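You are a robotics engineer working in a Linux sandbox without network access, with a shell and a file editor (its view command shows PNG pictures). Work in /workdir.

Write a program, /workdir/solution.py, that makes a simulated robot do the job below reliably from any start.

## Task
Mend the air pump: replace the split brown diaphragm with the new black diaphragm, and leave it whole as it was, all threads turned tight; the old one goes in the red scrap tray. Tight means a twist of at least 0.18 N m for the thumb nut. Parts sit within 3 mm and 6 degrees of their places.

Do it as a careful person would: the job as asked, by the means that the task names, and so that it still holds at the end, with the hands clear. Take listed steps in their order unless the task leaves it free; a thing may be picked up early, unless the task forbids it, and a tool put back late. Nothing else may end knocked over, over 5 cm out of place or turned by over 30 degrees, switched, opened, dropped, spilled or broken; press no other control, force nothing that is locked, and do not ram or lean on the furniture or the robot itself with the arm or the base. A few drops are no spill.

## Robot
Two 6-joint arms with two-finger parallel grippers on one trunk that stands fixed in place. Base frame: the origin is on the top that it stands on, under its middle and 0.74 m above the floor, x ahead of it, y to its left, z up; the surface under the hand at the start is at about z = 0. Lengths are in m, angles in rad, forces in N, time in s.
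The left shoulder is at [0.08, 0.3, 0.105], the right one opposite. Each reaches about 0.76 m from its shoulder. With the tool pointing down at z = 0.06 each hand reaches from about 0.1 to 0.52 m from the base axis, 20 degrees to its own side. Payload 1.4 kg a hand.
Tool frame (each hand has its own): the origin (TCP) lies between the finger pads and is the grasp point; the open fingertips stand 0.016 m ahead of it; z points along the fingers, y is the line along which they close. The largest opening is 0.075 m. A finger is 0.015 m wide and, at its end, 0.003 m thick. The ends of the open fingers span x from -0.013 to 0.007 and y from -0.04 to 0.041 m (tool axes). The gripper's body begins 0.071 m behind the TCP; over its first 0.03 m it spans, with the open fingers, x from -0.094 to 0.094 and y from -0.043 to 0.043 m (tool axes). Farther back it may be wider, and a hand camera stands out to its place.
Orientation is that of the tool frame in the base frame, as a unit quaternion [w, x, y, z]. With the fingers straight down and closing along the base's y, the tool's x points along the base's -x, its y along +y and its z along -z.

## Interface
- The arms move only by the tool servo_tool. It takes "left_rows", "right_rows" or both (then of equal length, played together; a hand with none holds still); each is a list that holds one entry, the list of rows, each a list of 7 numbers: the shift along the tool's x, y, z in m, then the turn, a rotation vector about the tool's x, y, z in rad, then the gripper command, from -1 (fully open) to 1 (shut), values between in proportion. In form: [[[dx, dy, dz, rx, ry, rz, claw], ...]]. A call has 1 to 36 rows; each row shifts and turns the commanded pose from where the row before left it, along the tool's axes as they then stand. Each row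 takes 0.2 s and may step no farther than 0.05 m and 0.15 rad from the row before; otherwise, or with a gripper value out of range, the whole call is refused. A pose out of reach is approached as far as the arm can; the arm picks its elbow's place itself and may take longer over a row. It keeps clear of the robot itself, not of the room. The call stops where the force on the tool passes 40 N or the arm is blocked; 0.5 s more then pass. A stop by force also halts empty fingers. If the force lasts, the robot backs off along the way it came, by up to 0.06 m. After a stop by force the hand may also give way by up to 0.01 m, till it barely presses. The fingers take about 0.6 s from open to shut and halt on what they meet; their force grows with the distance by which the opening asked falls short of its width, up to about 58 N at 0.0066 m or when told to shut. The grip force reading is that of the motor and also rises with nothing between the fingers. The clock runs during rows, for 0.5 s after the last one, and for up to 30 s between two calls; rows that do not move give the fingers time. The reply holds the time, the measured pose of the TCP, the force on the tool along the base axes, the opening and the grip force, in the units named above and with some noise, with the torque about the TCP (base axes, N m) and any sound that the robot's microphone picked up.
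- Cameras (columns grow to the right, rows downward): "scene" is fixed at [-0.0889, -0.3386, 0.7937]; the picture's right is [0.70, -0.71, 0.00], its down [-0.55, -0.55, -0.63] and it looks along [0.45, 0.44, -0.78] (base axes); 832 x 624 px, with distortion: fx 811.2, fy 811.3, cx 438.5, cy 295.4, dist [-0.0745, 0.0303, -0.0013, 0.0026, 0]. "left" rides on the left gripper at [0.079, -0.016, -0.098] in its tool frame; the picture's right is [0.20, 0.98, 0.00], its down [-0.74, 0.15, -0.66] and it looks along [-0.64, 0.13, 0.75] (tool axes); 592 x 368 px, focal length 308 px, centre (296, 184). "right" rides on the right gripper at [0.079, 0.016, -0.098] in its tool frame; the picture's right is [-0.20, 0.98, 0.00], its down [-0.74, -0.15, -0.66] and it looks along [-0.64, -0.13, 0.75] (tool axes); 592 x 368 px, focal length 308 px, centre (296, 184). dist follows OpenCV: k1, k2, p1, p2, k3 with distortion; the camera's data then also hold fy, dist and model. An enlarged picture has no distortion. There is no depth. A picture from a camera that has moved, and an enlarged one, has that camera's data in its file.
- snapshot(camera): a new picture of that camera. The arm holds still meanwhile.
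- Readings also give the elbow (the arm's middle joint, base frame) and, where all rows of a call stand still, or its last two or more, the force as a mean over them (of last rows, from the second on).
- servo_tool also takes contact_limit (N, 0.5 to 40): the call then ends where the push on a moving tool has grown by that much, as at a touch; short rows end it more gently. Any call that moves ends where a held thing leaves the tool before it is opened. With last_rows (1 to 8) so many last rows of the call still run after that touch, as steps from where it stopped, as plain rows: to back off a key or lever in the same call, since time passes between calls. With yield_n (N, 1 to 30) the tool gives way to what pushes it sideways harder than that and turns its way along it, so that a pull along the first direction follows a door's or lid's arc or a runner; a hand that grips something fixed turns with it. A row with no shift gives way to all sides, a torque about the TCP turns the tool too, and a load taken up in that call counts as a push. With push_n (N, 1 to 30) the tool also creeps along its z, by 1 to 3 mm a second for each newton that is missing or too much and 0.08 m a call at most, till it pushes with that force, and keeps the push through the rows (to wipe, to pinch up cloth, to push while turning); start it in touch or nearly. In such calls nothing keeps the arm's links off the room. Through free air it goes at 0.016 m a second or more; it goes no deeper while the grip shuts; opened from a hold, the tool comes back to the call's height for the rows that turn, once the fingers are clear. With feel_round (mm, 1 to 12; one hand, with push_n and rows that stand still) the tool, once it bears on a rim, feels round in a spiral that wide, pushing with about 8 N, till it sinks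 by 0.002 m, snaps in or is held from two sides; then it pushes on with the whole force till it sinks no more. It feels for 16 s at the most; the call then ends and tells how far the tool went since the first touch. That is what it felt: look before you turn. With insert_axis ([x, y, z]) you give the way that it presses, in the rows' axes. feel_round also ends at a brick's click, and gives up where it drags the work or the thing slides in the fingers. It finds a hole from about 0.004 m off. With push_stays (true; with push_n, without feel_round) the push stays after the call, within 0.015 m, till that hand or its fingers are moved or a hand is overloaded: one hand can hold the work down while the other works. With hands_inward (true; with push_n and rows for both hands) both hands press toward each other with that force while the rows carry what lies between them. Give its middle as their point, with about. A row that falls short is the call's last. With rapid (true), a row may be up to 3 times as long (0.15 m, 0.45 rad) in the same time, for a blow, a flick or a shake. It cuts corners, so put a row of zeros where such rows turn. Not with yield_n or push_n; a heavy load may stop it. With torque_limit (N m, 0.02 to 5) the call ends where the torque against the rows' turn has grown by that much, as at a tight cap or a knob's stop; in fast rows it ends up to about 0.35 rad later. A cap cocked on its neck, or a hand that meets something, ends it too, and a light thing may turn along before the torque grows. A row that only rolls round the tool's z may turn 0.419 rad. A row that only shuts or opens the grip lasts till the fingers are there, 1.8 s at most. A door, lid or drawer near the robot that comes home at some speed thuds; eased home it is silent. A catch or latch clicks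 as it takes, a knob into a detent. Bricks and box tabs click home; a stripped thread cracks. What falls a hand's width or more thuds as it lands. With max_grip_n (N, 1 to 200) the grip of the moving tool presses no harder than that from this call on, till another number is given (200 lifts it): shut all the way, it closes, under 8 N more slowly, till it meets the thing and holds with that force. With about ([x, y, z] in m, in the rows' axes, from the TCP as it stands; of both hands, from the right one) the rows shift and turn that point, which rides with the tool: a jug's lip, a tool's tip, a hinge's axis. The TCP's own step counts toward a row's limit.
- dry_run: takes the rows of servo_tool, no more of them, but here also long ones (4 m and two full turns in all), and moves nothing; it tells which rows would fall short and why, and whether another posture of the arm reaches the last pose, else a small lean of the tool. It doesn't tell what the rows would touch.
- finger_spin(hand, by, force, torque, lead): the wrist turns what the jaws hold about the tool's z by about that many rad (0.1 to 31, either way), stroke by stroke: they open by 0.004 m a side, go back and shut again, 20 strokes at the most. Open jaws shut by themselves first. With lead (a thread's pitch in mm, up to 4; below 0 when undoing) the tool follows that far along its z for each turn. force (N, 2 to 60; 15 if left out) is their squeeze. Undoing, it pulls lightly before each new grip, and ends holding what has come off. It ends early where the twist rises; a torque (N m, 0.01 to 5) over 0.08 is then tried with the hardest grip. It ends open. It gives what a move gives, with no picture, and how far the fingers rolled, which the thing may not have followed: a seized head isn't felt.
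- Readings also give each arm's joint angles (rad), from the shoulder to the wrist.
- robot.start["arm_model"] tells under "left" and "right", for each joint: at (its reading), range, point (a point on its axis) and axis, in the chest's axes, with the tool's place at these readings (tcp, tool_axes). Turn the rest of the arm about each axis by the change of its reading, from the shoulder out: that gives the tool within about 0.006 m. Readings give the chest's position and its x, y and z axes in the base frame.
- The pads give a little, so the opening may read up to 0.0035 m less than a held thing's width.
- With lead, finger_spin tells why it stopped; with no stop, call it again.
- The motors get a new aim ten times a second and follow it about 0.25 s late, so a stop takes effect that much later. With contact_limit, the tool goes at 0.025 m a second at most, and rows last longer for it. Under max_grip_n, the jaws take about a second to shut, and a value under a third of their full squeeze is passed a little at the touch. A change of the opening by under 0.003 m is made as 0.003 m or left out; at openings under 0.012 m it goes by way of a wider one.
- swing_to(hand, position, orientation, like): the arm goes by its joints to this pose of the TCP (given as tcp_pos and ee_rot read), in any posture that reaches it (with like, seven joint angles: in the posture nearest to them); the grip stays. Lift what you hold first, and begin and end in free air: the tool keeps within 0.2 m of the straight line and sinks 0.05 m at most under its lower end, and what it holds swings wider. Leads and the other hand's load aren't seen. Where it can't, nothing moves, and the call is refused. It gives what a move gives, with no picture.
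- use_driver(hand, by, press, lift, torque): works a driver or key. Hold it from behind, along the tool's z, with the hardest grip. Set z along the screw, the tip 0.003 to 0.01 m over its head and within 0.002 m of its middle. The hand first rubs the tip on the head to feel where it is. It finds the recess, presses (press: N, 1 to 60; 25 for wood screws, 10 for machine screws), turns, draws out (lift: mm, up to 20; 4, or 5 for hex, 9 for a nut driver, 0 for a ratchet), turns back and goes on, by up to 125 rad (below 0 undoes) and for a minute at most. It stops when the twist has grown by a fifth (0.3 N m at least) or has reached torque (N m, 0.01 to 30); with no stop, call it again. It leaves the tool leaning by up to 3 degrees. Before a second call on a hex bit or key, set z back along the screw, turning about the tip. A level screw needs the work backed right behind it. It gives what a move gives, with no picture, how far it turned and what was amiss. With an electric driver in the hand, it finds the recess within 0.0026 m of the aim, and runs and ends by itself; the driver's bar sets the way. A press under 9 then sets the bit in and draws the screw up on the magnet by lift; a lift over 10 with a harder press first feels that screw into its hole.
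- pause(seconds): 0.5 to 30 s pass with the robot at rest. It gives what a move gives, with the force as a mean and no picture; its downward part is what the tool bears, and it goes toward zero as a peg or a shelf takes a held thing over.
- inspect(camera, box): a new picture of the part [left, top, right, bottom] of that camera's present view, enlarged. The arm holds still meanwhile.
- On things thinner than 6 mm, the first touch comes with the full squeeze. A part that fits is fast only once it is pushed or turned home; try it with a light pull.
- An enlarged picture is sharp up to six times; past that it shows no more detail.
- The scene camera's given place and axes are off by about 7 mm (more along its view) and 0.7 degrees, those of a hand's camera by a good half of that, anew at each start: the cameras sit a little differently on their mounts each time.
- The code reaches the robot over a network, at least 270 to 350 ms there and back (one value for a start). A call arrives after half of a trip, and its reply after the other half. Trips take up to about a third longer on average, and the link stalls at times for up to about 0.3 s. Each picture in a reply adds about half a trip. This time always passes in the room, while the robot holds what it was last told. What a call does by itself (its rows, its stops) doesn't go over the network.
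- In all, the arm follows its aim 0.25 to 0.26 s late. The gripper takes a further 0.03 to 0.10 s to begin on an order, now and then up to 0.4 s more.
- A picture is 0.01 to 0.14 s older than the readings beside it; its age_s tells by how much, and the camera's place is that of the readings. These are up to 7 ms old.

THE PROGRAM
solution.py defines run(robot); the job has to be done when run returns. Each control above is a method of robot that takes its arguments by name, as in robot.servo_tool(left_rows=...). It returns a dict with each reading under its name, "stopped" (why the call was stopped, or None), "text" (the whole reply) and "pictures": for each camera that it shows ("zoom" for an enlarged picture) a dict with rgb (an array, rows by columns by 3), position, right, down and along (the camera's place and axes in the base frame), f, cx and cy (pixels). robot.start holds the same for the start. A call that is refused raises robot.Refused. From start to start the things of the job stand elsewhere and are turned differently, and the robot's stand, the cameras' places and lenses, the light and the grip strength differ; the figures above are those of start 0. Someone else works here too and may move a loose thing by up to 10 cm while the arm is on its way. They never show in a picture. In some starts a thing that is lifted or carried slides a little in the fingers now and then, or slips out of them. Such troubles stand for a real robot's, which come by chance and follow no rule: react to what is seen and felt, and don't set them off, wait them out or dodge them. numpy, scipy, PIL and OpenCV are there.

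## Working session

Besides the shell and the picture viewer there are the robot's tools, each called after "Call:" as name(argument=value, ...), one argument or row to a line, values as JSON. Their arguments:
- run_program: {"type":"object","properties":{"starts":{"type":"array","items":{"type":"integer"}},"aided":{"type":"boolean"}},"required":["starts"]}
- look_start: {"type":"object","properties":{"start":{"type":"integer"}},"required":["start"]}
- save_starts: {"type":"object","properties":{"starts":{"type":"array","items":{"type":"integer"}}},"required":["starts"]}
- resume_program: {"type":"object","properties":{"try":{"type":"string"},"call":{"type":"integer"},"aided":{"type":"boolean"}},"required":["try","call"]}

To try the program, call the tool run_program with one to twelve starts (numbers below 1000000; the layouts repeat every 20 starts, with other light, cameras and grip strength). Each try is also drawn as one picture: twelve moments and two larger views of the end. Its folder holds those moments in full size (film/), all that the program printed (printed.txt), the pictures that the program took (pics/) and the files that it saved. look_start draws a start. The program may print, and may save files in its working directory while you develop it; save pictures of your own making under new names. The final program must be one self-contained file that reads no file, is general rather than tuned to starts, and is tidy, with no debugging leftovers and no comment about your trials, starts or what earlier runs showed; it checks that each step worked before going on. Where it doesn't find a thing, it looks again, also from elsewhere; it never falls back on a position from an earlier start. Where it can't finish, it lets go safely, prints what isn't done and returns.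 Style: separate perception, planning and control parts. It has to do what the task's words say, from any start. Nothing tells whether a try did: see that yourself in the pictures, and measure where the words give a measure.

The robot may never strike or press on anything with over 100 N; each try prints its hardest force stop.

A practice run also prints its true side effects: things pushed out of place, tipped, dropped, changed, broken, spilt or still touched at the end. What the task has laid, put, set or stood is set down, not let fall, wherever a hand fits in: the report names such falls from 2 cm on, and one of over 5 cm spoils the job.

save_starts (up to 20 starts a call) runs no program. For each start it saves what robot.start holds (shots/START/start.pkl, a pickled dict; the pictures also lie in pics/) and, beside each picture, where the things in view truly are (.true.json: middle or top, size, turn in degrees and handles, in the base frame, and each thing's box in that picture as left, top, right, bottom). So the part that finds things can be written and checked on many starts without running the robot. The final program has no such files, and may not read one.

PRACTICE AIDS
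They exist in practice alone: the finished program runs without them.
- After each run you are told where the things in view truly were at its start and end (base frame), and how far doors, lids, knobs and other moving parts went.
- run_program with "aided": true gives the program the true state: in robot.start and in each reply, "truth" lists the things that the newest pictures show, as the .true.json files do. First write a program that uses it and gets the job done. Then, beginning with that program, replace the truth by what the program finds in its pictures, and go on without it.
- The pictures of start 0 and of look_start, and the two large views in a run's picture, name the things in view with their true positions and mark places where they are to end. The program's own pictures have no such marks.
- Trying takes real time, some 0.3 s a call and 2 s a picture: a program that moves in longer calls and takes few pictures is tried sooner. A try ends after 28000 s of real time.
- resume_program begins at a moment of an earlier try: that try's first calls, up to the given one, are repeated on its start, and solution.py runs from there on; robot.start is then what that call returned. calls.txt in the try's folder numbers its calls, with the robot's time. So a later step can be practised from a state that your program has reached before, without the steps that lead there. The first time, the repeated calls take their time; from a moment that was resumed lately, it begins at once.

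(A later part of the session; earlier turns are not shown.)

```bash
cd /workdir; cat src/50_hand.py src/55_station.py
```

```text
# ======================================================================================
# Control: one hand
# ======================================================================================

class Hand(Arm):
    """Moves one hand by true poses, and looks with its camera."""

    def __init__(self, robot, side):
        super().__init__(side, robot.start)
        self.robot, self.reply = robot, robot.start
        self.claw, self.aim, self.heard = -1.0, None, ""
        self.given_mount, self.looks = inv(self.read) @ View(robot.start["pictures"][side]).given, 1
        self.mount, self.mounted, self.calibrated, self.grey = self.given_mount, False, False, np.float32([4.9, 0, 0])
        self.load, self.grasp, self.first_grasp, self.partner = None, None, None, None

    def reading(self, name):
        return np.array(self.reply[f"{self.side}_{name}"])

    @property
    def read(self):
        w, x, y, z = self.reading("ee_rot")
        return frame(Rotation.from_quat([x, y, z, w]).as_matrix(), self.reading("tcp_pos"))

    @property
    def pose(self):
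        return self.error.true(self.read)

    @property
    def gap(self):
        return float(self.reading("finger_gap"))

    @property
    def empty(self):
        return gripper(self.side, int(self.gap / MM))

    @property
    def body(self):
        return Solid(self.empty.shapes + placed(self.load.shapes, self.grasp)) if self.load else self.empty

    def mask(self, view, margin):
        """The pixels of this hand's view that the two grippers cover."""
        return finger_mask(view, self.gap, margin) | view.mask(clouds(placed(self.partner.empty.shapes, self.partner.pose)))

    def picture(self):
        """A picture that is posed by the arm's model."""
        view = View(self.robot.snapshot(camera=self.side)["pictures"][self.side])
        self.looks += 1
        scatter = difference(self.given_mount, inv(self.read) @ view.given)
        self.given_mount = nudged(self.given_mount, np.clip(scatter, -0.002, 0.002) / min(self.looks, 20))
        read = view.given @ inv(self.given_mount)
        view.pose, view.mount, view.gap = self.error.true(read) @ self.mount, self.mount, self.gap
        view.doubt = carried(self.error.doubt(read) + np.diag([1.5 * MM] * 3 + [0.008] * 3) ** 2, view.eye - view.tool[:3, 3])
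        view.covered = self.mask(view, 3)
        return view

    def learn(self, view):
        self.error.learn(view.given @ inv(self.given_mount), view.tool, carried(view.doubt, view.tool[:3, 3] - view.eye))
        self.base = self.error.base()

    def measure_mount(self):
        """Finds how the camera truly sits from pictures of the fingers; returns whether they showed well enough."""
        views = []
        for gap in (20 * MM, 45 * MM, OPEN):
            self.open(gap)
            views.append(self.picture())
        mount, support = fit_mount(views, self.given_mount)
        self.mounted = support > 0.4
        self.mount = mount if self.mounted else self.mount
        return self.mounted

    def look(self, board):
        """A picture whose pose is taken from the grid where that shows; the arm's model learns from it."""
        view = self.picture()
        if register(view, board) and self.aim is None:
            self.learn(view)
        self.grey = view.balance(board, self.grey)
        if self.load:
            self.load.pose = view.tool @ self.grasp
        return view

    def close_up(self, view, points):
        """An enlarged picture of what lies round these points, posed like the view just taken."""
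        uv = view.project(points)
        half = np.clip(0.65 * (np.ptp(uv, axis=0) / view.size).max(), 0.12, 0.5) * view.size
        middle = np.clip((uv.min(0) + uv.max(0)) / 2, half, view.size - half)
        box = [int(value) for value in np.r_[middle - half, middle + half]]
        zoom = View(self.robot.inspect(camera=self.side, box=box)["pictures"]["zoom"])
        zoom.pose, zoom.grey = view.pose @ inv(view.given) @ zoom.given, view.grey
        zoom.mount = inv(view.tool) @ zoom.pose
        zoom.covered = self.mask(zoom, int(2 * zoom.f / view.f))
        return zoom

    def rows(self, reads, start=None, limits=(0.045, 0.14)):
        """Rows through poses as they read."""
        rows, here = [], self.read if start is None else start
        for read in reads:
            for pose in between(here, read, *limits):
                step = inv(here) @ pose
                rows.append([float(value) for value in (*step[:3, 3], *rotvec(step[:3, :3]), self.claw)])
                here = pose
        return rows

    def rows_along(self, legs, start=None):
        """Rows through legs of true poses, with a halt between the legs."""
        here, rows = self.read if start is None else start, []
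        for leg in legs:
            reads = [self.error.read(pose) for pose in leg]
            rows += self.still(bool(rows)) + self.rows(reads, here)
            here = reads[-1]
        return rows

    def way_to(self, tool):
        """Long rows, for a dry run, that swing over a pose and come down to it."""
        swing = self.swing(self.pose, raised(tool, 0.05))
        poses = [swing[int(k)] for k in np.linspace(0, len(swing) - 1, 9)[1:]] + between(swing[-1], tool, 0.02, 1)
        return self.rows([self.error.read(pose) for pose in poses], limits=(1, 3))

    def is_barred_from(self, tool):
        """Asks the robot whether it would keep the hand from a pose, so as to stay clear of its own body."""
        return "robot's body" in self.robot.dry_run(**{f"{self.side}_rows": [self.way_to(tool)]})["text"]

    def still(self, count=1):
        return [[0.0] * 6 + [float(self.claw)]] * count

    def send(self, rows, **options):
        """Plays rows; returns why they were stopped, if they were."""
        for first in range(0, len(rows), 36):
            self.reply = self.robot.servo_tool(**{f"{self.side}_rows": [rows[first:first + 36]]}, **options)
            self.heard += " ".join(line for line in self.reply["text"].splitlines() if "heard" in line)
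            if self.load and (self.gap < 6 * MM or "left the tool" in (self.reply["stopped"] or "")):
                raise Lost(self.load, f"has slipped out of the {self.side} hand")
            if self.reply["stopped"]:
                return self.reply["stopped"]
        return None

    def follow(self, legs, tolerance=5 * MM):
        """Goes along legs of poses, corrects what is left beyond the tolerance and makes sure of being there."""
        target = legs[-1][-1]
        for _ in range(4):
            stopped = self.send(self.rows_along(legs))
            off = difference(self.pose, target)
            left = max(norm(off[:3]), 0.05 * norm(off[3:]))
            if stopped or left > 0.025:
                self.mishaps.append(target)
                raise Trouble(f"the {self.side} hand was held up ({stopped or 'it fell short'})")
            if left < tolerance:
                return
            legs = [between(self.pose, target, 0.01, 0.1)]
        if left > tolerance + 3 * MM:
            raise Trouble(f"the {self.side} hand does not get to its place")

    def move(self, target, tolerance=5 * MM, step=0.012):
        self.follow([between(self.pose, target, step, 0.1)], tolerance)

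    def sink(self, depth, step=4 * MM):
        """Goes straight down, whether or not something stops the hand on the way."""
        self.send(self.rows_along([between(self.pose, raised(self.pose, -depth), step, 0.1)]))

    def turn(self, pivot, angle, rise=0.0, **options):
        """Turns about the vertical through a point in one quick stroke; returns why that was stopped, if it was."""
        start, shares = self.pose, np.linspace(0, 1, int(abs(angle) / (17 * DEG)) + 2)[1:]
        reads = [self.error.read(raised(about(pivot, UP * angle * share) @ start, rise * share)) for share in shares]
        return self.send(self.rows(reads, limits=(0.1, 0.4)), rapid=True, **options)

    def exert(self, force=ZERO, point=ZERO, at=None):
        """Loads the joints so that the tool, held where it is or at a read pose, exerts this force at a point."""
        aim = self.kinematics.loaded(self.read if at is None else at, force, point)
        start, self.aim = self.read if self.aim is None else self.aim, aim
        return self.send(self.rows([aim], start, (8 * MM, 0.05)) + self.still(2))

    def relax(self):
        if self.aim is not None:
            self.exert()
            self.aim = None

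    def open(self, gap):
        self.claw, self.load = 1 - 2 * min(gap, OPEN) / OPEN, None
        self.send(self.still())

    def shut(self, force):
        self.claw = 1.0
        self.send(self.still(), max_grip_n=force)


# ======================================================================================
# Control: getting the hands about, and keeping track of the things
# ======================================================================================

class Station:
    """The two hands at the bench."""

    def __init__(self, robot):
        self.robot, self.bench, self.current, self.recent = robot, Bench(), None, []
        self.hands = left, right = Hand(robot, "left"), Hand(robot, "right")
        left.partner, right.partner = right, left

    def obstacles(self, *left_out):
        held = [hand.load for hand in self.hands if hand.load]
        return [] if self.bench.board is None else surroundings(self.bench, self.hands, *left_out, *held)

    def travel(self, hand, goal, tolerance=8 * MM):
        obstacles = self.obstacles() + [Solid(placed(hand.partner.body.shapes, hand.partner.pose), 0.015)]
        hand.follow(route(hand, hand.body, hand.pose, goal, obstacles), tolerance)

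    def rest(self, hand):
        pose = rest_pose(hand, self.bench.board)
        if norm(difference(hand.pose, pose)[:3]) > 0.04:
            self.travel(hand, pose, 0.02)

    def rest_both(self):
        for hand in sorted(self.hands, key=lambda hand: hand is not self.current):
            self.rest(hand)

    def use(self, hand):
        """Gives a hand the bench to itself."""
        self.rest(hand.partner)
        self.current = hand

    def nearest_hand(self, point):
        return min(self.hands, key=lambda hand: norm(hand.base - point) - 0.1 * (hand is self.current) + 0.3 * bool(hand.load))

    def calibrate(self, hand):
        """Learns how the hand's camera sits and where the board lies before it."""
        bench = self.bench
        self.use(hand)
        for tool in survey_poses(hand):
            self.travel(hand, tool, 0.02)
            if not hand.mounted and not hand.measure_mount():
                continue
            view = hand.picture()
            expected, board = view.tool, find_board(view)
            if board is not None:
                if bench.board is None:
                    off = difference(view.tool, expected)
                    bench.board = flat(*off[:2]) @ about(view.tool[:3, 3], UP * off[5] / 2) @ board
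                view.pose = bench.board @ inv(board) @ view.pose
                hand.learn(view)
                hand.grey, hand.calibrated = view.balance(bench.board, hand.grey), True
                return self.recent.append(view)
        raise Trouble(f"the {hand.side} hand's camera does not make out the board")

    def views(self, hand, points=None):
        """A picture, and a close-up of the points if there are any."""
        view = hand.look(self.bench.board)
        return [view] if points is None else [view, hand.close_up(view, points)]

    def hover(self, point, back=0.03):
        """Takes a hand to one vantage on a point after the other, and yields it there."""
        hand = self.nearest_hand(point)
        self.use(hand)
        for tool in vantages(hand, point, self.bench.board, self.obstacles(), back):
            self.travel(hand, tool)
            yield hand

    def lookouts(self, part):
        """Views from ever more places, beginning where a part was last seen."""
        near = (self.current.pose if part.pose is None else part.pose)[:3, 3] * [1, 1, 0]
        spots = [apply(self.bench.board, [x, y, 0]) for x in (-0.27, -0.09, 0.09, 0.27) for y in (-0.16, 0.04)]
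        for spot in [near] * (part.pose is not None) + sorted(spots, key=lambda spot: norm(spot - near)):
            for hand in self.hover(spot):
                self.recent += self.views(hand)
                yield self.recent[-1]

    def examine(self, part, point):
        """Looks at a point from two sides, and places the part if it shows there."""
        bench, close_ups = self.bench, []
        ring = point + Cylinder.spokes(HEADINGS[::3]) * (np.abs(part.kind.footprint).max() + 0.025)
        for hand in self.hover(point, 0.03 if part.period else 0.08):
            view, close_up = self.views(hand, ring)
            self.recent.append(view)
            close_ups.append(close_up)
        sighting = close_ups and (search(close_ups, part, bench) or search(close_ups[::-1], part, bench))
        if sighting:
            part.place(sighting.pose)
            if part.seat is not None and not bench.pump.lost and is_on_pins(part, inv(bench.pump.pose) @ part.pose):
                part.sits, part.astray = inv(bench.pump.pose) @ part.pose, False

    def find(self, part):
        """Follows up whatever looks like a lost part; the poorer leads wait till the whole bench has been seen."""
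        lookouts, pending, tried, seen = self.lookouts(part), [], [], 0
        while part.lost:
            pending += [lead for view in self.recent[seen:] for lead in leads(view, part, self.bench)]
            pending = [(score, point) for score, point in pending if all(norm(point - other) > 0.03 for other in tried)]
            seen, (score, point) = len(self.recent), max(pending, key=lambda lead: lead[0], default=(0, None))
            if score > 0.5 and len(tried) < 10 or next(lookouts, None) is None:
                if point is None or len(tried) > 16:
                    raise Trouble(f"the {part.name} cannot be found")
                tried.append(point)
                self.examine(part, point)

    def forget(self, part):
        """Gives up what is known of a part's place, and the pictures from before."""
        for hand in self.hands:
            if hand.load is part:
                hand.load = None
        part.pose, part.sits, part.lost, self.recent = self.bench.pose_of(part), None, True, []
        part.astray = part.seat is not None

    def confirm(self, views, part):
        """Measures a loose part, or the pump, which should be where it was last seen."""
        sighting = sight_again(views, part, self.bench)
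        if sighting is None:
            raise Lost(part)
        if norm(sighting.pose[:3, 3] - part.pose[:3, 3]) > 0.012:
            raise Lost(part, "has moved")
        part.place(sighting.pose)

    def measure(self, views, part):
        """Measures a part where it lies, or where it sits on the pump."""
        bench = self.bench
        if part.sits is None:
            return self.confirm(views, part)
        self.confirm(views, bench.pump)
        sighting = sight_seated(views, part, bench)
        if sighting is None:
            raise Lost(part)
        part.sits = inv(bench.pump.pose) @ sighting.pose

    def views_of(self, part):
        """Takes a hand over a part, and returns what it sees there."""
        for hand in self.hover(self.bench.pose_of(part)[:3, 3]):
            return self.views(hand)
        raise Trouble(f"the {part.name} is out of the hands' sight")
```

```bash
cd /workdir; cat src/57_skills.py
```

```text
# ======================================================================================
# Control: taking, setting down and fitting parts
# ======================================================================================

SLACK = 4 * MM  # how far above its place a part may be let go


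class Handling(Station):

    def holder(self, part):
        return next((hand for hand in self.hands if hand.load is part), None)

    def approach(self, hand, part, tool):
        """Brings the open fingers round a part, from above and by sight, to about this pose."""
        bench, gap = self.bench, min(part.kind.width + PLAY, OPEN)
        anchor = bench.pose_of(part)

        def aim():
            pose = bench.pose_of(part)
            if part.period:
                return pose @ inv(anchor) @ tool
            return flat(*(apply(pose, part.kind.pinch) - apply(anchor, part.kind.pinch))) @ tool

        if abs(hand.gap - gap) > 3 * MM:
            hand.open(gap)
        self.travel(hand, raised(tool, 0.05 if hand.room(raised(tool, 0.05)) > 0 else 0.03))
        for height, tolerance in ((0.022, 2 * MM), (0, 1.5 * MM)):
            self.measure(self.views(hand), part)
            hand.move(raised(aim(), height), tolerance)
        self.measure(self.views(hand), part)
        if norm(difference(hand.pose, aim())[:3]) > 1.5 * MM:
            hand.move(aim(), 1.5 * MM)

    def grip(self, hand, part, force):
        hand.shut(force)
        if not 0.3 * part.kind.width < hand.gap < part.kind.width + 4 * MM:
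            raise Trouble(f"the fingers have not got hold of the {part.name}")

    def take(self, hand, part, pose):
        """From now on the gripped part, which is at this pose, goes with the hand."""
        hand.load, hand.grasp = part, inv(hand.pose) @ pose
        hand.grasp[1, 3] -= apply(hand.grasp, part.kind.pinch)[1]
        hand.first_grasp = hand.grasp
        part.pose, part.sits = pose, None

    def check_hold(self, hand, points=None):
        """Sees how the load sits in the fingers, and returns the views."""
        part = hand.load
        own = apply(hand.pose @ hand.grasp, edge_points(part.shapes))
        views = self.views(hand, None if points is None else np.r_[own, points])
        tool = views[0].tool
        steady, slipped = (sight_held(views, part, tool, hand.first_grasp, hand.gap, slip) for slip in (False, True))
        if slipped.good and slipped.found > 1.25 * steady.found:
            hand.grasp = hand.first_grasp = inv(tool) @ slipped.pose @ hand.first_grasp
        elif steady.good:
            hand.grasp = inv(tool) @ steady.pose @ hand.first_grasp
        part.pose = tool @ hand.grasp
        return views

    def seize(self, part, plan):
        hand, bench = plan.arm, self.bench
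        self.use(hand)
        spin = inv(bench.pose_of(part)) @ plan.pick.pose
        self.approach(hand, part, plan.pick.tool)
        self.grip(hand, part, part.kind.grip)
        hand.look(bench.board)
        self.take(hand, part, bench.pose_of(part) @ spin)
        return hand

    def pick(self, part, plan):
        rise = 0.03 if part.sits is None else max(0.03, part.kind.rise)
        hand = self.seize(part, plan)
        hand.move(raised(hand.pose, rise), step=6 * MM)
        self.check_hold(hand)

    def peek(self, hand, tool, points):
        """Views of the points from beside a pose, if the load would hide them from there."""
        if in_sight(hand, hand.body, tool, points) > 0.25:
            return None
        self.travel(hand, beside(hand, hand.body, tool, points, self.obstacles()))
        return self.views(hand, points)

    def set_down(self, hand, reach, rise):
        """Lowers the load till it stands, lets go and sees where it has come to lie."""
        part, above = hand.load, raised(reach.tool, rise)
        patch = apply(reach.pose, part.kind.footprint + 0.012 * np.sign(part.kind.footprint))
        if views := self.peek(hand, above, patch):
            self.check_place(views, patch)
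        self.travel(hand, above)
        self.check_place(self.check_hold(hand), patch)
        tool = reach.pose @ inv(hand.grasp)
        if hand.room(tool) < -0.03 or headroom(hand.empty, raised(tool, SLACK), self.obstacles()) < -2 * MM:
            raise Trouble(f"the {part.name} has shifted in the fingers")
        hand.move(raised(tool, 6 * MM), 2 * MM)
        hand.sink(hand.pose[2, 3] - tool[2, 3] + 1.5 * MM)
        if 20 * DEG < tilt_of(reach.pose) < 70 * DEG:
            self.tip_upright(hand, reach.pose)
        hand.open(part.kind.width + PLAY)
        part.place(reach.pose)
        part.astray = False
        hand.move(raised(hand.pose, 0.03))
        if is_upright(reach.pose):
            self.confirm(self.views(hand), part)
        else:
            self.forget(part)
            self.find(part)

    def tip_upright(self, hand, pose):
        """Rolls a tilted part over the edge that it stands on, so that it swivels in a light grip."""
        part, start = hand.load, hand.pose
        points = apply(pose, edge_points(part.shapes, 1 * MM))
        edge, pinch = points[points[:, 2].argmin()], apply(pose, part.kind.pinch)
        turn = unit(np.cross(pose[:3, 2], UP)) * tilt_of(pose)
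        shifts = [apply(about(edge, turn * share), pinch) - pinch - 3 * MM * UP for share in np.linspace(0, 0.9, 10)]
        hand.shut(4)
        hand.send(hand.rows_along([[flat(*shift) @ start for shift in shifts]]))

    def check_place(self, views, patch):
        """Makes sure that the tray is under a part that goes into it, and that any other place is still bare."""
        if norm(patch.mean(0) - self.bench.tray.pose[:3, 3]) < 0.03:
            self.confirm(views, self.bench.tray)
        elif part := intruder(views[0], patch, self.bench):
            raise Lost(part, "has moved")

    def plan(self, part, goal_for, spares=()):
        """How to take a part to a goal: by its usual grasp, else by the first of the spare ones that serves."""
        obstacles = self.obstacles(part)
        plans = (plan for pinch in [part.kind.pinch] + [(x * MM, 0, z * MM) for x, z in spares]
                 for plan in plan_transfers(self.hands, part, pinch, goal_for, self.bench, obstacles, self.current))
        return next((plan for plan in islice(plans, 40) if not plan.arm.is_barred_from(plan.pick.tool)), None)

    def reach_for(self, hand, goal):
        best = partial(choose, hand, hand.load, hand.grasp, goal.options, goal.rise, self.bench.board, self.obstacles())
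        return best() or best(SLACK)

    def park(self, part, shared=False):
        """Takes a part, if it is not yet held, and sets it down in a free place; a round one as upright as may be."""
        goals = {hand: parking_goal(self.bench, part, self.hands if shared else [hand]) for hand in self.hands}

        def goal_for(hand, grasp):
            return goals[hand] if part.period else righting_goal(goals[hand], part, hand, grasp)

        if not self.holder(part):
            plan = self.plan(part, goal_for, part.kind.spares)
            if plan is None:
                raise Lost(part, "seems to lie where no hand can move it")
            self.pick(part, plan)
        hand = self.holder(part)
        goal = goal_for(hand, hand.grasp)
        reach = self.reach_for(hand, goal)
        if reach is None:
            raise Trouble(f"the {hand.side} hand has no place for the {part.name}")
        self.set_down(hand, reach, goal.rise)

    def fetch(self, part, goal_of):
        """Gets a part into a hand that can take it to a goal, by way of the other hand if need be."""
        for _ in range(12):
            hand, goal = self.holder(part), goal_of(self.bench, part)
            if hand:
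                if reach := self.reach_for(hand, goal):
                    return hand, reach, goal.rise
                self.park(part, shared=True)
            elif not is_upright(self.bench.pose_of(part)):
                self.park(part)
            elif plan := self.plan(part, lambda hand, grasp: goal):
                self.pick(part, plan)
            else:
                self.park(part, shared=True)
        raise Trouble(f"no hand can bring the {part.name} to its place")

    def line_up(self, hand, part, reach):
        """Holds the load just over its pins, and measures both; returns its seat in the pump's frame."""
        bench = self.bench
        seat, aside = inv(bench.pump.pose) @ reach.pose, None
        if part is bench.cover:
            aside = self.peek(hand, raised(reach.tool, part.kind.rise), apply(bench.pump.pose, edge_points(BLOCK, 0.02)))
        if aside:
            self.confirm(aside, bench.pump)
        for height in np.unique([max(part.kind.rise, part.kind.entry + 0.02), part.kind.entry + 0.012])[::-1]:
            tool = raised(bench.pump.pose @ seat, height) @ inv(hand.grasp)
            if height > part.kind.entry + 0.015:
                self.travel(hand, tool if hand.room(tool) > 0 else raised(reach.tool, part.kind.rise), 2 * MM)
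            else:
                hand.move(tool, 1.5 * MM, 6 * MM)
            pins = apply(bench.pump.pose @ seat, part.kind.footprint + UP * part.kind.entry)
            views = self.check_hold(hand, pins)
            if not aside:
                self.confirm(views, bench.pump)
            if part.kind is NUT:
                part.seat = sight_stud(views, part, bench)
                seat[:2, 3] = part.seat[:2, 3]
        return seat

    def feel_height(self, hand, nut, goal):
        """Rests the nut on top of its stud, which tells what a picture cannot: how far it is from the camera."""
        aside = flat(*hand.pose[:2, 1] * 4.5 * MM) @ goal
        hand.move(raised(aside, nut.kind.entry + 5 * MM) @ inv(hand.grasp), 1.2 * MM)
        hand.sink((hand.pose @ hand.grasp)[2, 3] - goal[2, 3] - nut.kind.entry + 4 * MM, 1.5 * MM)
        view = self.check_hold(hand)[0]
        ray, error = nut.pose[:3, 3] - view.eye, goal[2, 3] + nut.kind.entry - nut.pose[2, 3]
        nut.pose = flat(*ray / ray[2] * error) @ nut.pose
        hand.grasp = hand.first_grasp = inv(view.tool) @ nut.pose

    def engage(self, hand, part, reach):
        """Sets the load on its pins, trying again beside the spot till it is seen to sink onto them."""
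        seat, entry, pressed, touched = self.line_up(hand, part, reach), part.kind.entry, 0.0, False
        if part.kind is NUT:
            self.feel_height(hand, part, self.bench.pump.pose @ seat)
            touched = True
        for _ in range(10):
            goal = self.bench.pump.pose @ seat
            off = difference(goal, part.pose)
            if off[2] < entry - 2 * MM and norm(off[:2]) < 2.5 * MM:
                return goal
            astray = norm(off[:2]) + abs(off[5]) * part.kind.footprint[:, 0].max() * 0.5 * bool(part.period)
            over = off[2] < entry + 5 * MM
            depth = entry - 4.5 * MM if over and (astray < 2 * MM or touched) else entry + 2.5 * MM
            top = max(entry + 5 * MM, off[2]) + pressed
            legs = [] if over and astray < 0.6 * MM and not touched else [[raised(goal, top) @ inv(hand.grasp)]]
            last = legs[0][0] if legs else hand.pose
            legs.append(between(last, raised(last, depth + pressed - (top if legs else off[2])), 1.2 * MM, 0.1))
            hand.send(hand.rows_along(legs))
            touched = depth < entry
            self.check_hold(hand) if touched and off[2] < entry + 1 * MM else hand.look(self.bench.board)
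            pressed = max(0.0, part.pose[2, 3] - goal[2, 3] - depth) if touched else 0.0
        hand.move(raised(hand.pose, 0.015))
        raise Trouble(f"the {part.name} does not go onto its pins")

    def let_go(self, hand, part):
        """Leaves the load on the pump."""
        hand.open(part.kind.width + PLAY)
        part.sits, part.astray = part.seat, False
        hand.move(raised(hand.pose, 0.03))
        self.measure(self.views(hand, apply(self.bench.pose_of(part), edge_points(part.shapes))), part)
        if not is_seated(part):
            raise Trouble(f"the {part.name} does not sit in its place")
```

```bash
cd /workdir; cat src/60_job.py
```

```text
# ======================================================================================
# Control: the job
# ======================================================================================

PITCH = 1 * MM
THREAD = 6 * MM  # how far a nut goes up before it is free
TIGHT = 0.18


@dataclass
class Step:
    """Something that is to be done, and the part that is handled in it."""
    name: str
    action: partial
    part: Part = None


class Job(Handling):

    def __init__(self, robot):
        super().__init__(robot)
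        self.undone, self.tight, self.checked, self.troubled = {}, set(), False, False

    def steps(self):
        """What is left to do, in its order, as things now stand."""
        bench, steps = self.bench, []

        def add(name, action, part):
            steps.append(Step(name.format(part.name), partial(action, part), part))

        for hand in sorted(self.hands, key=lambda hand: len(hand.mishaps)):
            if not hand.calibrated:
                steps.append(Step(f"find the board with the {hand.side} hand", partial(self.calibrate, hand)))
        steps += [Step(f"find the {part.name}", partial(self.find, part)) for part in bench.parts if part.lost]
        for part in bench.loose(bench.old, bench.pump, bench.tray, *(hand.load for hand in self.hands)):
            if not is_upright(part.pose) or part.astray and touches_something(bench, part):
                add("stand the {} in a free place", self.park, part)
        unfitted = list(dropwhile(is_seated, [bench.new, bench.lever, bench.cover]))
        for part in bench.nuts + unfitted[:0:-1] if unfitted else []:
            if part.sits is not None:
                add("take off the {}", self.take_off, part)
        if bench.old.sits is not None or bench.old.astray or self.holder(bench.old) or not lies_in_tray(bench, bench.old):
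            add("put the {} in the scrap tray", self.scrap, bench.old)
        for part in unfitted:
            add("fit the {}", self.fit_diaphragm if part is bench.new else self.put_back, part)
        for nut in bench.nuts:
            if unfitted or nut not in self.tight:
                add("screw on and tighten the {}", self.fit_nut, nut)
        return steps + [Step("check the work", partial(self.inspect))] * (not self.checked)

    def take_off(self, part):
        if part.kind is NUT:
            self.unscrew(part)
        elif part is self.bench.lever:
            self.look_inside()
        self.park(part)

    def strokes(self, nut, clockwise):
        """Stands the open fingers round the nut, ready for a stroke, over and over; yields the hand and its plan."""
        bench = self.bench
        plan = plan_strokes(self.hands, nut, bench, self.obstacles(nut), self.current)
        hand, start = plan.arm, plan.high if clockwise else plan.low
        self.use(hand)
        if norm(apply(hand.pose @ plan.grasp, ZERO) - bench.pose_of(nut)[:3, 3]) > 0.01:
            tools = [plan.tool(bench.pose_of(nut), heading) for heading in np.linspace(plan.low, plan.high, 9)]
            self.approach(hand, nut, min(tools, key=lambda tool: awkwardness(hand, tool, bench.board)))
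        else:
            hand.move(plan.tool(bench.pose_of(nut), np.clip(plan.heading(hand.pose), plan.low, plan.high)))
        while True:
            views = self.views(hand)
            hand.turn(bench.pose_of(nut)[:3, 3], start - plan.heading(hand.pose))
            hand.move(plan.tool(bench.pose_of(nut), start), 2 * MM)
            self.measure(views + self.views(hand), nut)
            tool = plan.tool(bench.pose_of(nut), start)
            if norm(difference(hand.pose, tool)[:3]) > 1.2 * MM:
                hand.move(tool, 1.5 * MM)
            yield hand, plan
            hand.open(nut.kind.width + PLAY)

    def unscrew(self, nut):
        stiff = nut not in self.undone
        self.tight.discard(nut)
        for hand, plan in islice(self.strokes(nut, clockwise=False), 45):
            pivot, span = self.bench.pose_of(nut)[:3, 3], plan.high - plan.low
            self.grip(hand, nut, 58 if stiff else nut.kind.grip)
            if stiff:
                self.twist(hand, pivot, np.arange(1, 6) * 8 * DEG)
                span -= 40 * DEG
            stiff = bool(hand.turn(pivot, span, PITCH * span / (2 * np.pi), torque_limit=0.2))
            self.undone[nut] = self.undone.get(nut, 0.0) + PITCH * span / (2 * np.pi) * (not stiff)
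            if self.undone[nut] > THREAD + 0.1 * MM and lift_of(nut) > THREAD - 2 * MM:
                if self.lift_nut(hand, nut):
                    return
        raise Trouble(f"the {nut.name} does not come off")

    def lift_nut(self, hand, nut):
        """Draws the nut off its stud, unless the pump comes up with it."""
        bench, start, sits = self.bench, hand.pose, nut.sits
        position = (bench.pump.pose @ nut.seat)[:3, 3] + UP * THREAD
        self.take(hand, nut, flat(*position, yaw_of(start) + np.pi))
        hand.move(raised(start, 9 * MM), step=3 * MM)
        view = self.check_hold(hand)[0]
        if pump_stays_down(view, bench, nut, 9 * MM):
            hand.move(raised(start, 0.018))
            return True
        hand.move(start, step=3 * MM)
        hand.load, nut.sits = None, sits
        return False

    def twist(self, hand, pivot, angles, enough=np.inf):
        """Turns the gripped nut slowly while pressing the pump down; returns the greatest twist felt twice running."""
        start, point, felt, last = hand.read, apply(inv(hand.pose), pivot), 0.0, 0.0
        hand.exert(-11 * UP, point, start)
        for angle in angles:
            hand.exert(-11 * UP, point, about(apply(start, point), UP * angle) @ start)
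            torque = -np.sign(angle) * hand.reading("wrist_torque")[2]
            felt, last = max(felt, min(torque, last)), torque
            if felt > enough:
                break
        hand.relax()
        return felt

    def look_inside(self):
        """With the cover off it shows which end of the pump is which."""
        bench = self.bench
        judge = Likeness(self.views_of(bench.pump), bench.pump, bench)
        sighting = best_of(Sighting(judge, bench.pump.pose @ flat(yaw=yaw)) for yaw in (0, np.pi))
        if sighting is None:
            raise Lost(bench.pump)
        bench.pump.place(sighting.pose)
        self.measure(judge.views, bench.lever)

    def fits_both(self, hold, pull):
        """Asks the robot whether the two arms get to these poses, one after the other, without meeting."""
        ways = hold.arm.way_to(hold.tool), pull.arm.way_to(pull.pick.tool)
        rows = {f"{hold.arm.side}_rows": [ways[0] + hold.arm.still(len(ways[1]))],
                f"{pull.arm.side}_rows": [pull.arm.still(len(ways[0])) + ways[1]]}
        return "short" not in self.robot.dry_run(**rows)["text"]

    def hold_down(self, hold):
        hand, pump = hold.arm, self.bench.pump
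        relation = inv(pump.pose) @ hold.tool
        hand.shut(10)
        self.travel(hand, raised(hold.tool, 0.05))
        for height in (0.018, 5 * MM):
            views = self.views(hand)
            if Likeness(views, pump)(pump.pose)[1].max() > 0.4:
                self.confirm(views, pump)
            hand.move(raised(pump.pose @ relation, height), 2 * MM)
        hand.look(self.bench.board)
        hand.move(raised(pump.pose @ relation, 3 * MM), 1.5 * MM)
        hand.sink(5 * MM, 2 * MM)
        hand.exert(-5 * UP, UP * FINGERTIP)

    def pull_off(self):
        """One hand holds the chassis down while the other pulls the diaphragm off its boss."""
        bench, old = self.bench, self.bench.old
        self.rest_both()
        for hand in self.hands:
            hand.open(old.kind.width + PLAY)
        hold, pull = next((pair for pair in islice(plan_pulls(self.hands, bench), 80) if self.fits_both(*pair)), (None, None))
        if hold is None:
            raise Trouble("the two hands find no room at the pump")
        holder, puller = hold.arm, pull.arm
        spin, before = inv(bench.pose_of(old)) @ pull.pick.pose, bench.pump.pose
        self.hold_down(hold)
        self.current = puller
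        self.approach(puller, old, bench.pump.pose @ inv(before) @ pull.pick.tool)
        self.grip(puller, old, 45)
        pose, start, held = bench.pose_of(old) @ spin, puller.read, holder.read
        puller.heard = holder.heard = ""
        for force in range(6, 27, 2):
            holder.exert(-np.clip(hold.press_for(force) + 5, 10, 28) * UP, UP * FINGERTIP, held)
            puller.exert(force * UP, UP * 10 * MM, start)
            rise, popped = puller.read[2, 3] - start[2, 3], "pop" in puller.heard + holder.heard
            if popped or rise > 8 * MM:
                break
        old.pose = puller.pose @ inv(puller.error.true(start)) @ pose
        if not (popped or rise > 8 * MM and pump_stays_down(puller.look(bench.board), bench, old, rise)):
            puller.exert(at=start)
            raise Trouble("the old diaphragm does not come off")
        self.take(puller, old, old.pose)
        puller.relax()
        holder.relax()
        puller.move(raised(puller.error.true(start), 0.045))
        self.rest(puller)
        holder.move(raised(holder.pose, 0.03))
        self.rest(holder)
        holder.open(OPEN)

    def scrap(self, old):
        if old.sits is not None:
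            self.pull_off()
        self.set_down(*self.fetch(old, tray_goal))

    def push_home(self, hand, part):
        """Presses on the diaphragm, ever harder, till it snaps on."""
        start, hand.heard = hand.read, ""
        point = apply(inv(hand.pose), part.pose[:3, 3])
        for force in range(8, 31, 3):
            hand.exert(-force * UP, point, start)
            if "snap" in hand.heard or start[2, 3] - hand.read[2, 3] > 7 * MM:
                break
        hand.relax()

    def fit_diaphragm(self, new):
        if new.sits is None:
            hand, reach, _ = self.fetch(new, seat_goal)
            self.engage(hand, new, reach)
        elif plan := self.plan(new, lambda hand, grasp: seat_goal(self.bench, new)):
            hand = self.seize(new, plan)
        else:
            raise Trouble("no hand gets at the new diaphragm")
        hand.shut(50)
        self.push_home(hand, new)
        self.let_go(hand, new)

    def put_back(self, part):
        hand, reach, _ = self.fetch(part, seat_goal)
        goal = self.engage(hand, part, reach)
        hand.sink(part.pose[2, 3] - goal[2, 3] + 2 * MM, 2 * MM)
        self.let_go(hand, part)

    def start_nut(self, nut):
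        hand, reach, _ = self.fetch(nut, seat_goal)
        self.engage(hand, nut, reach)
        hand.open(nut.kind.width + PLAY)
        nut.sits, nut.astray = raised(nut.seat, THREAD), False

    def fit_nut(self, nut):
        bench, idle, snug = self.bench, [], False
        if nut.sits is None:
            self.start_nut(nut)
        for hand, plan in islice(self.strokes(nut, clockwise=True), 45):
            pivot, span = bench.pose_of(nut)[:3, 3], plan.high - plan.low
            if snug and lift_of(nut) < 2.2 * MM:
                self.grip(hand, nut, 58)
                friction = np.median(idle) if idle else 0.06
                twist = self.twist(hand, pivot, -np.arange(2, 22) * 3 * DEG, friction + TIGHT + 0.1) - friction
                if twist > TIGHT + 0.04:
                    self.tight.add(nut)
                    hand.open(nut.kind.width + PLAY)
                    return hand.move(raised(hand.pose, 0.025))
                snug = twist > 0.08
            else:
                self.grip(hand, nut, nut.kind.grip)
                snug = bool(hand.turn(pivot, -span, -PITCH * span / (2 * np.pi), torque_limit=0.15))
                if not snug and lift_of(nut) > 2.2 * MM:
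                    idle.append(hand.reading("wrist_torque")[2])
        raise Trouble(f"the {nut.name} does not get tight")

    def inspect(self):
        """Looks once more at all that has been put in place; what is amiss comes back among the steps."""
        bench = self.bench
        for part in (*bench.nuts, bench.cover, bench.tray, bench.old):
            self.measure(self.views_of(part), part)
        self.tight, self.checked = set(filter(is_seated, bench.nuts)), True

    def make_safe(self):
        """After trouble: takes all force off the work, lets go of what cannot be carried and lifts the hands clear."""
        for hand in self.hands:
            hand.relax()
        for hand in sorted(self.hands, key=lambda hand: hand is not self.current):
            if hand.claw == 1 and not hand.load and hand.gap > 6 * MM:
                hand.open(hand.gap + PLAY)
            clear = lifted(hand, hand.body, hand.pose, CRUISE)
            if clear is not None and clear[2, 3] > hand.pose[2, 3] + 5 * MM:
                hand.send(hand.rows_along([between(hand.pose, clear, 0.01, 0.1)]))
        self.troubled = False

    def attempt(self, action):
        """Whether an action has worked; what has gone wrong in it is noted."""
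        try:
            if self.troubled:
                self.make_safe()
            action()
        except (Trouble, self.robot.Refused) as trouble:
            print(f"Trouble: {trouble}.")
            self.troubled, self.checked = True, False
            if self.current:
                self.current.mishaps.append(self.current.pose)
            if isinstance(trouble, Lost):
                self.forget(trouble.part)
                self.tight.discard(trouble.part)
        return not self.troubled

    def park_loads(self, kept=None):
        for hand in self.hands:
            if hand.load not in (None, kept):
                self.park(hand.load)

    def do(self, step):
        if step.part:
            self.park_loads(step.part)
        step.action()

    def work(self):
        """Takes the next step, over and over, till none is left or one has been tried too often."""
        tries = Counter()
        while (steps := self.steps()) and tries[steps[0].name] < 10:
            tries[steps[0].name] += 1
            self.attempt(partial(self.do, steps[0]))

    def lower_loads(self):
        """Sets down whatever is still held, right where the hand is."""
        for hand in self.hands:
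            if hand.load:
                down = between(hand.pose, raised(hand.pose, -apply(hand.pose, hand.body.points)[:, 2].min()), 4 * MM, 1)
                hand.send(hand.rows_along([down]), contact_limit=5)
                hand.open(OPEN)
                self.make_safe()

    def finish(self):
        """Leaves the hands empty and clear of the work."""
        for action in (self.park_loads, self.lower_loads, self.rest_both):
            any(self.attempt(action) for _ in range(3))


def run(robot):
    job = Job(robot)
    job.work()
    undone = [step.name for step in job.steps()]
    job.finish()
    print(f"Not done: {'; '.join(undone)}." if undone else "The pump is mended.")
```

```bash
cd /workdir; cat src/40_kin.py src/42_clear.py
```

```text
# ======================================================================================
# Planning: the arm's kinematics and how far its true pose lies from its readings
# ======================================================================================

WRIST = np.array([-0.044, 0, -0.1])  # a point on the axis about which the hand rolls, in the tool's frame


class Kinematics:
    """A yaw joint, three parallel pitch joints, and a wrist whose last two axes meet."""
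    MARGINS = np.array([0.05, 0.05, 0.10, 0.10, 0.10, 0.06])
    STIFFNESS = np.array([80.0, 80, 80, 10, 10, 10])

    def __init__(self, model, chest):
        self.used = [i for i, axis in enumerate(model["axis"]) if any(axis)]
        self.at = np.array(model["at"])[self.used]
        self.axes = np.array([unit(model["axis"][i]) for i in self.used]) @ chest[:3, :3].T
        self.points = apply(chest, np.array(model["point"])[self.used])
        self.low, self.high = np.array(model["range"])[self.used].T
        u, _, vt = np.linalg.svd(np.array(model["tool_axes"]).T)
        self.tool = chest @ frame(u @ vt, model["tcp"])
        a, p = self.axes, self.points
        self.wrist = p[5] + a[5] * ((p[4] - p[5]) @ a[5])
        self.wrist_in_tool = apply(inv(self.tool), self.wrist)
        self.base = p[0]

    def chain(self, q):
        """Joint axes, points on them and the tool's pose."""
        T, axes, points = np.eye(4), [], []
        for axis, point, angle in zip(self.axes, self.points, q - self.at):
            axes.append(T[:3, :3] @ axis)
            points.append(apply(T, point))
            T = T @ about(point, axis * angle)
        return np.array(axes), np.array(points), T @ self.tool

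    def forward(self, q):
        return self.chain(q)[2]

    def inverse(self, T):
        """Joint angles with the elbow up, and the least room that a joint has left (below 0: out of reach)."""
        a, p = self.axes, self.points
        normal, d = a[1], np.zeros(6)
        d[0] = angle_about(a[0], self.wrist - p[0], apply(T, self.wrist_in_tool) - p[0])
        T = about(p[0], -a[0] * d[0]) @ T
        turn = T[:3, :3] @ self.tool[:3, :3].T
        roll_axis = turn @ a[5]
        d[4] = ((np.arcsin(np.clip(roll_axis @ normal, -1, 1)) - np.arcsin(a[5] @ normal))
                * np.sign(np.cross(a[4], a[5]) @ normal))
        pitch = angle_about(normal, rot(a[4] * d[4]) @ a[5], roll_axis)
        d[5] = rotvec(rot(-a[4] * d[4]) @ rot(-normal * pitch) @ turn) @ a[5]
        reach = apply(T, self.wrist_in_tool) + rot(normal * pitch) @ (p[3] - self.wrist) - p[1]
        upper, fore = p[2] - p[1], p[3] - p[2]
        cosine = (reach @ reach - upper @ upper - fore @ fore) / (2 * norm(upper) * norm(fore))
        bent = angle_about(normal, upper, fore)
        d[2] = np.sign(bent) * np.arccos(np.clip(cosine, -1, 1)) - bent
        d[1] = angle_about(normal, upper + rot(normal * d[2]) @ fore, reach)
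        d[3] = pitch - d[1] - d[2]
        q = self.at + d
        q[5] = wrap(q[5])
        room = (np.minimum(q - self.low, self.high - q) - self.MARGINS).min()
        return q, min(room, 3 * (0.97 - cosine))

    def loaded(self, T, force, point):
        """The aim at which the soft joints, with the tool held at T, exert a force at a point."""
        q = self.inverse(T)[0]
        axes, points, _ = self.chain(q)
        return self.forward(q + np.cross(axes, apply(T, point) - points) @ force / self.STIFFNESS)


class PoseError:
    """Learns, from looks at the grid, the twist between the tool's read pose and its true one.

    A Kalman filter over joint offsets, joint sag and small offsets at the base and at the tool;
    what the last look leaves unexplained is applied near the pose where it was taken.
    """
    MEAN = np.r_[0, -0.007, 0.01, 0.015, 0, 0, -0.02, -0.035, -0.05, np.zeros(12)]
    SPREAD = np.r_[[0.025] * 6, [0.02] * 3, [0.016] * 2, 0.003, [0.007] * 2, 0.03, [0.001] * 3, [0.006] * 3]
    SCATTER = np.r_[[0.6 * MM] * 3, [0.003] * 3]
    CENTRE = np.array([0.3, 0, 0])

    def __init__(self, kinematics):
        self.kinematics = kinematics
        self.state, self.covariance = self.MEAN.copy(), np.diag(self.SPREAD ** 2)
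        self.last = None

    def terms(self, read):
        axes, points, _ = self.kinematics.chain(self.kinematics.inverse(read)[0])
        tcp, R = read[:3, 3], read[:3, :3]
        joints = np.r_[np.cross(axes, tcp - points).T, axes.T]
        levers = np.cross(axes, apply(read, WRIST) - points)[:, 2]
        return np.c_[joints, (joints * levers)[:, 1:4], lever_to(tcp - self.CENTRE), np.kron(np.eye(2), R)]

    def base(self):
        """Where the arm's foot seems to stand, to judge by the wrist's true place near it."""
        near = pointing_down(self.kinematics.base + [0.14, 0, 0], 0)
        return (self.kinematics.base + apply(self.true(near), WRIST) - apply(near, WRIST)) * [1, 1, 0]

    def twist(self, read):
        twist = self.terms(read) @ self.state
        if self.last is not None:
            apart = difference(self.last[0], read)
            twist += self.last[1] * np.exp(-(norm(apart[:3]) / 0.12) ** 2 - (norm(apart[3:]) / 0.9) ** 2)
        return twist

    def true(self, read):
        return nudged(read, self.twist(read))

    def read(self, true):
        read = true
        for _ in range(2):
            read = nudged(true, -self.twist(read))
        return read

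    def doubt(self, read):
        A = self.terms(read)
        return A @ self.covariance @ A.T + np.diag(self.SCATTER ** 2)

    def learn(self, read, true, covariance):
        A, twist = self.terms(read), difference(read, true)
        gain = self.covariance @ A.T @ inv(self.doubt(read) + covariance)
        self.state = self.state + gain @ (twist - A @ self.state)
        self.covariance = self.covariance - gain @ A @ self.covariance
        self.last = read, twist - A @ self.state


class Arm:
    """One arm's model, in terms of the tool's true pose."""

    def __init__(self, side, start):
        self.side = side
        self.kinematics = Kinematics(start["arm_model"][side], frame(np.array(start["chest axes"]).T, start["chest position"]))
        self.error = PoseError(self.kinematics)
        self.base, self.mount, self.mishaps = self.kinematics.base * [1, 1, 0], np.eye(4), []

    def azimuth(self, point):
        return np.arctan2(point[1] - self.base[1], point[0] - self.base[0])

    def room(self, pose):
        return self.kinematics.inverse(self.error.read(pose))[1]

    def swing(self, start, goal):
        """Poses from start to goal with the joints turning evenly."""
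        a, b = (self.kinematics.inverse(self.error.read(pose))[0] for pose in (start, goal))
        count = int(np.abs(b - a).max() / 0.1) + 1
        return [self.error.true(self.kinematics.forward(a + (b - a) * k / count)) for k in range(1, count)] + [goal]


# ======================================================================================
# Planning: keeping clear
# ======================================================================================

AMPLE = 0.03
CRUISE = 0.095


class Hull(Wire):
    """The solid between two rectangles (x0, x1, y0, y1, z), in millimetres."""

    def __init__(self, *rectangles):
        near, far = (np.array([(x0, y0, z), (x1, y0, z), (x1, y1, z), (x0, y1, z)]) * MM
                     for x0, x1, y0, y1, z in rectangles)
        super().__init__([*zip(near, far), *zip(near, np.roll(near, 1, 0)), *zip(far, np.roll(far, 1, 0))])
        planes = np.unique(ConvexHull(np.r_[near, far]).equations.round(9), axis=0)
        self.normals, self.offsets = planes[:, :3], -planes[:, 3]


class Solid:
    """Convex shapes with points on their edges."""

    def __init__(self, shapes, step=6 * MM):
        self.shapes = [shape for shape in shapes if shape.normals is not None]
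        self.points = edge_points(self.shapes, step)
        self.low, self.high = self.points.min(0) - AMPLE, self.points.max(0) + AMPLE

    def distances(self, points):
        near, result = ((points > self.low) & (points < self.high)).all(1), np.full(len(points), np.inf)
        if near.any():
            result[near] = np.min([(points[near] @ shape.normals.T - shape.offsets).max(1) for shape in self.shapes], 0)
        return result


@cache
def gripper(side, gap_mm):
    """The hand's shapes, of which the first is its camera."""
    half, camera = gap_mm / 2, -16 if side == "left" else 16
    shapes = [Box((8, camera - 15, -118), (96, camera + 15, -84))]
    for sign in (-1, 1):
        tip, knee, root = ((back, front, sign * half, sign * (half + thickness), z) for back, front, thickness, z in
                           ((-4.5, 5.5, 3, 16), (-29, 6, 7.5, -12), (-88, 7, 26, -71)))
        shapes += [Hull(tip, knee), Hull(knee, root)]
    width = max(43, half + 26)
    return Solid(shapes + [Box((-94, -width, -101), (8, width, -71)), Box((-82, -38, -215), (-6, 38, -101))])


def headroom(body, tool, obstacles):
    """The room round a hand's body, beyond a margin that grows away from the fingertips."""
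    def margins(points):
        return 0.05 * norm(points - UP * FINGERTIP, axis=1)

    points, margin = apply(tool, body.points), margins(body.points)
    room = min(AMPLE, (points[:, 2] - margin).min())
    for obstacle in obstacles:
        if (obstacle.low < points.max(0)).all() and (obstacle.high > points.min(0)).all():
            theirs = apply(inv(tool), obstacle.points)
            room = min(room, (obstacle.distances(points) - margin).min(), (body.distances(theirs) - margins(theirs)).min())
    return room


def surroundings(bench, arms, *left_out):
    """The board, the leaflet that leans back behind it, the robot's feet and the things on the board."""
    leaflet = Hull((-300, 300, 160, 400, 0), (-300, 300, 350, 400, 265))
    feet = [placed([Box((-42, -110, 0), (42, 110, 50)), Cylinder(0, 59, 0, 170)], flat(*arm.base)) for arm in arms]
    return ([Solid(placed([shape], bench.board), 0.1) for shape in (*BOARD, leaflet)]
            + [Solid(shapes, 0.02) for shapes in feet + [[Cylinder(0, 62, 0, 150)]]]
            + [Solid(shapes) for shapes in bench.things(*left_out)])


def lifted(arm, body, tool, height):
    """The pose raised till the body is above a height, off the arm's foot, and leaned outward as far as that needs."""
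    radial, axis = rot(UP * arm.azimuth(tool[:3, 3])).T[:2] * [[1], [-1]]
    tool = flat(*radial * max(0, 0.22 - radial @ (apply(tool, WRIST) - arm.base))) @ tool
    for lean in np.arange(0, 60, 3) * DEG:
        pose = nudged(tool, np.r_[ZERO, axis * lean])
        pose = raised(pose, max(0, height - apply(pose, body.points)[:, 2].min()))
        if arm.room(pose) > 0:
            return pose
    return None


def route(arm, body, start, goal, obstacles):
    """The legs of a clear way, each a list of poses: straight on if it is short, else up, across and down."""
    tight = min(5 * MM, headroom(body, start, obstacles), headroom(body, goal, obstacles)) - 2 * MM
    twist, direct = difference(start, goal), between(start, goal, 0.015, 0.1)
    if norm(twist[:3]) < 0.07 and norm(twist[3:]) < 0.6:
        if all(headroom(body, pose, obstacles) > tight and arm.room(pose) > -0.04 for pose in direct):
            return [direct]
    for height in CRUISE + np.arange(5) * 0.02:
        a, b = (lifted(arm, body, pose, height) for pose in (start, goal))
        if a is not None and b is not None:
            legs = between(start, a, 0.02, 0.12), arm.swing(a, b), between(b, goal, 0.02, 0.12)
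            if all(headroom(body, pose, obstacles) > tight for leg in legs for pose in leg):
                return legs
    raise Trouble(f"there is no clear way for the {arm.side} hand")
```

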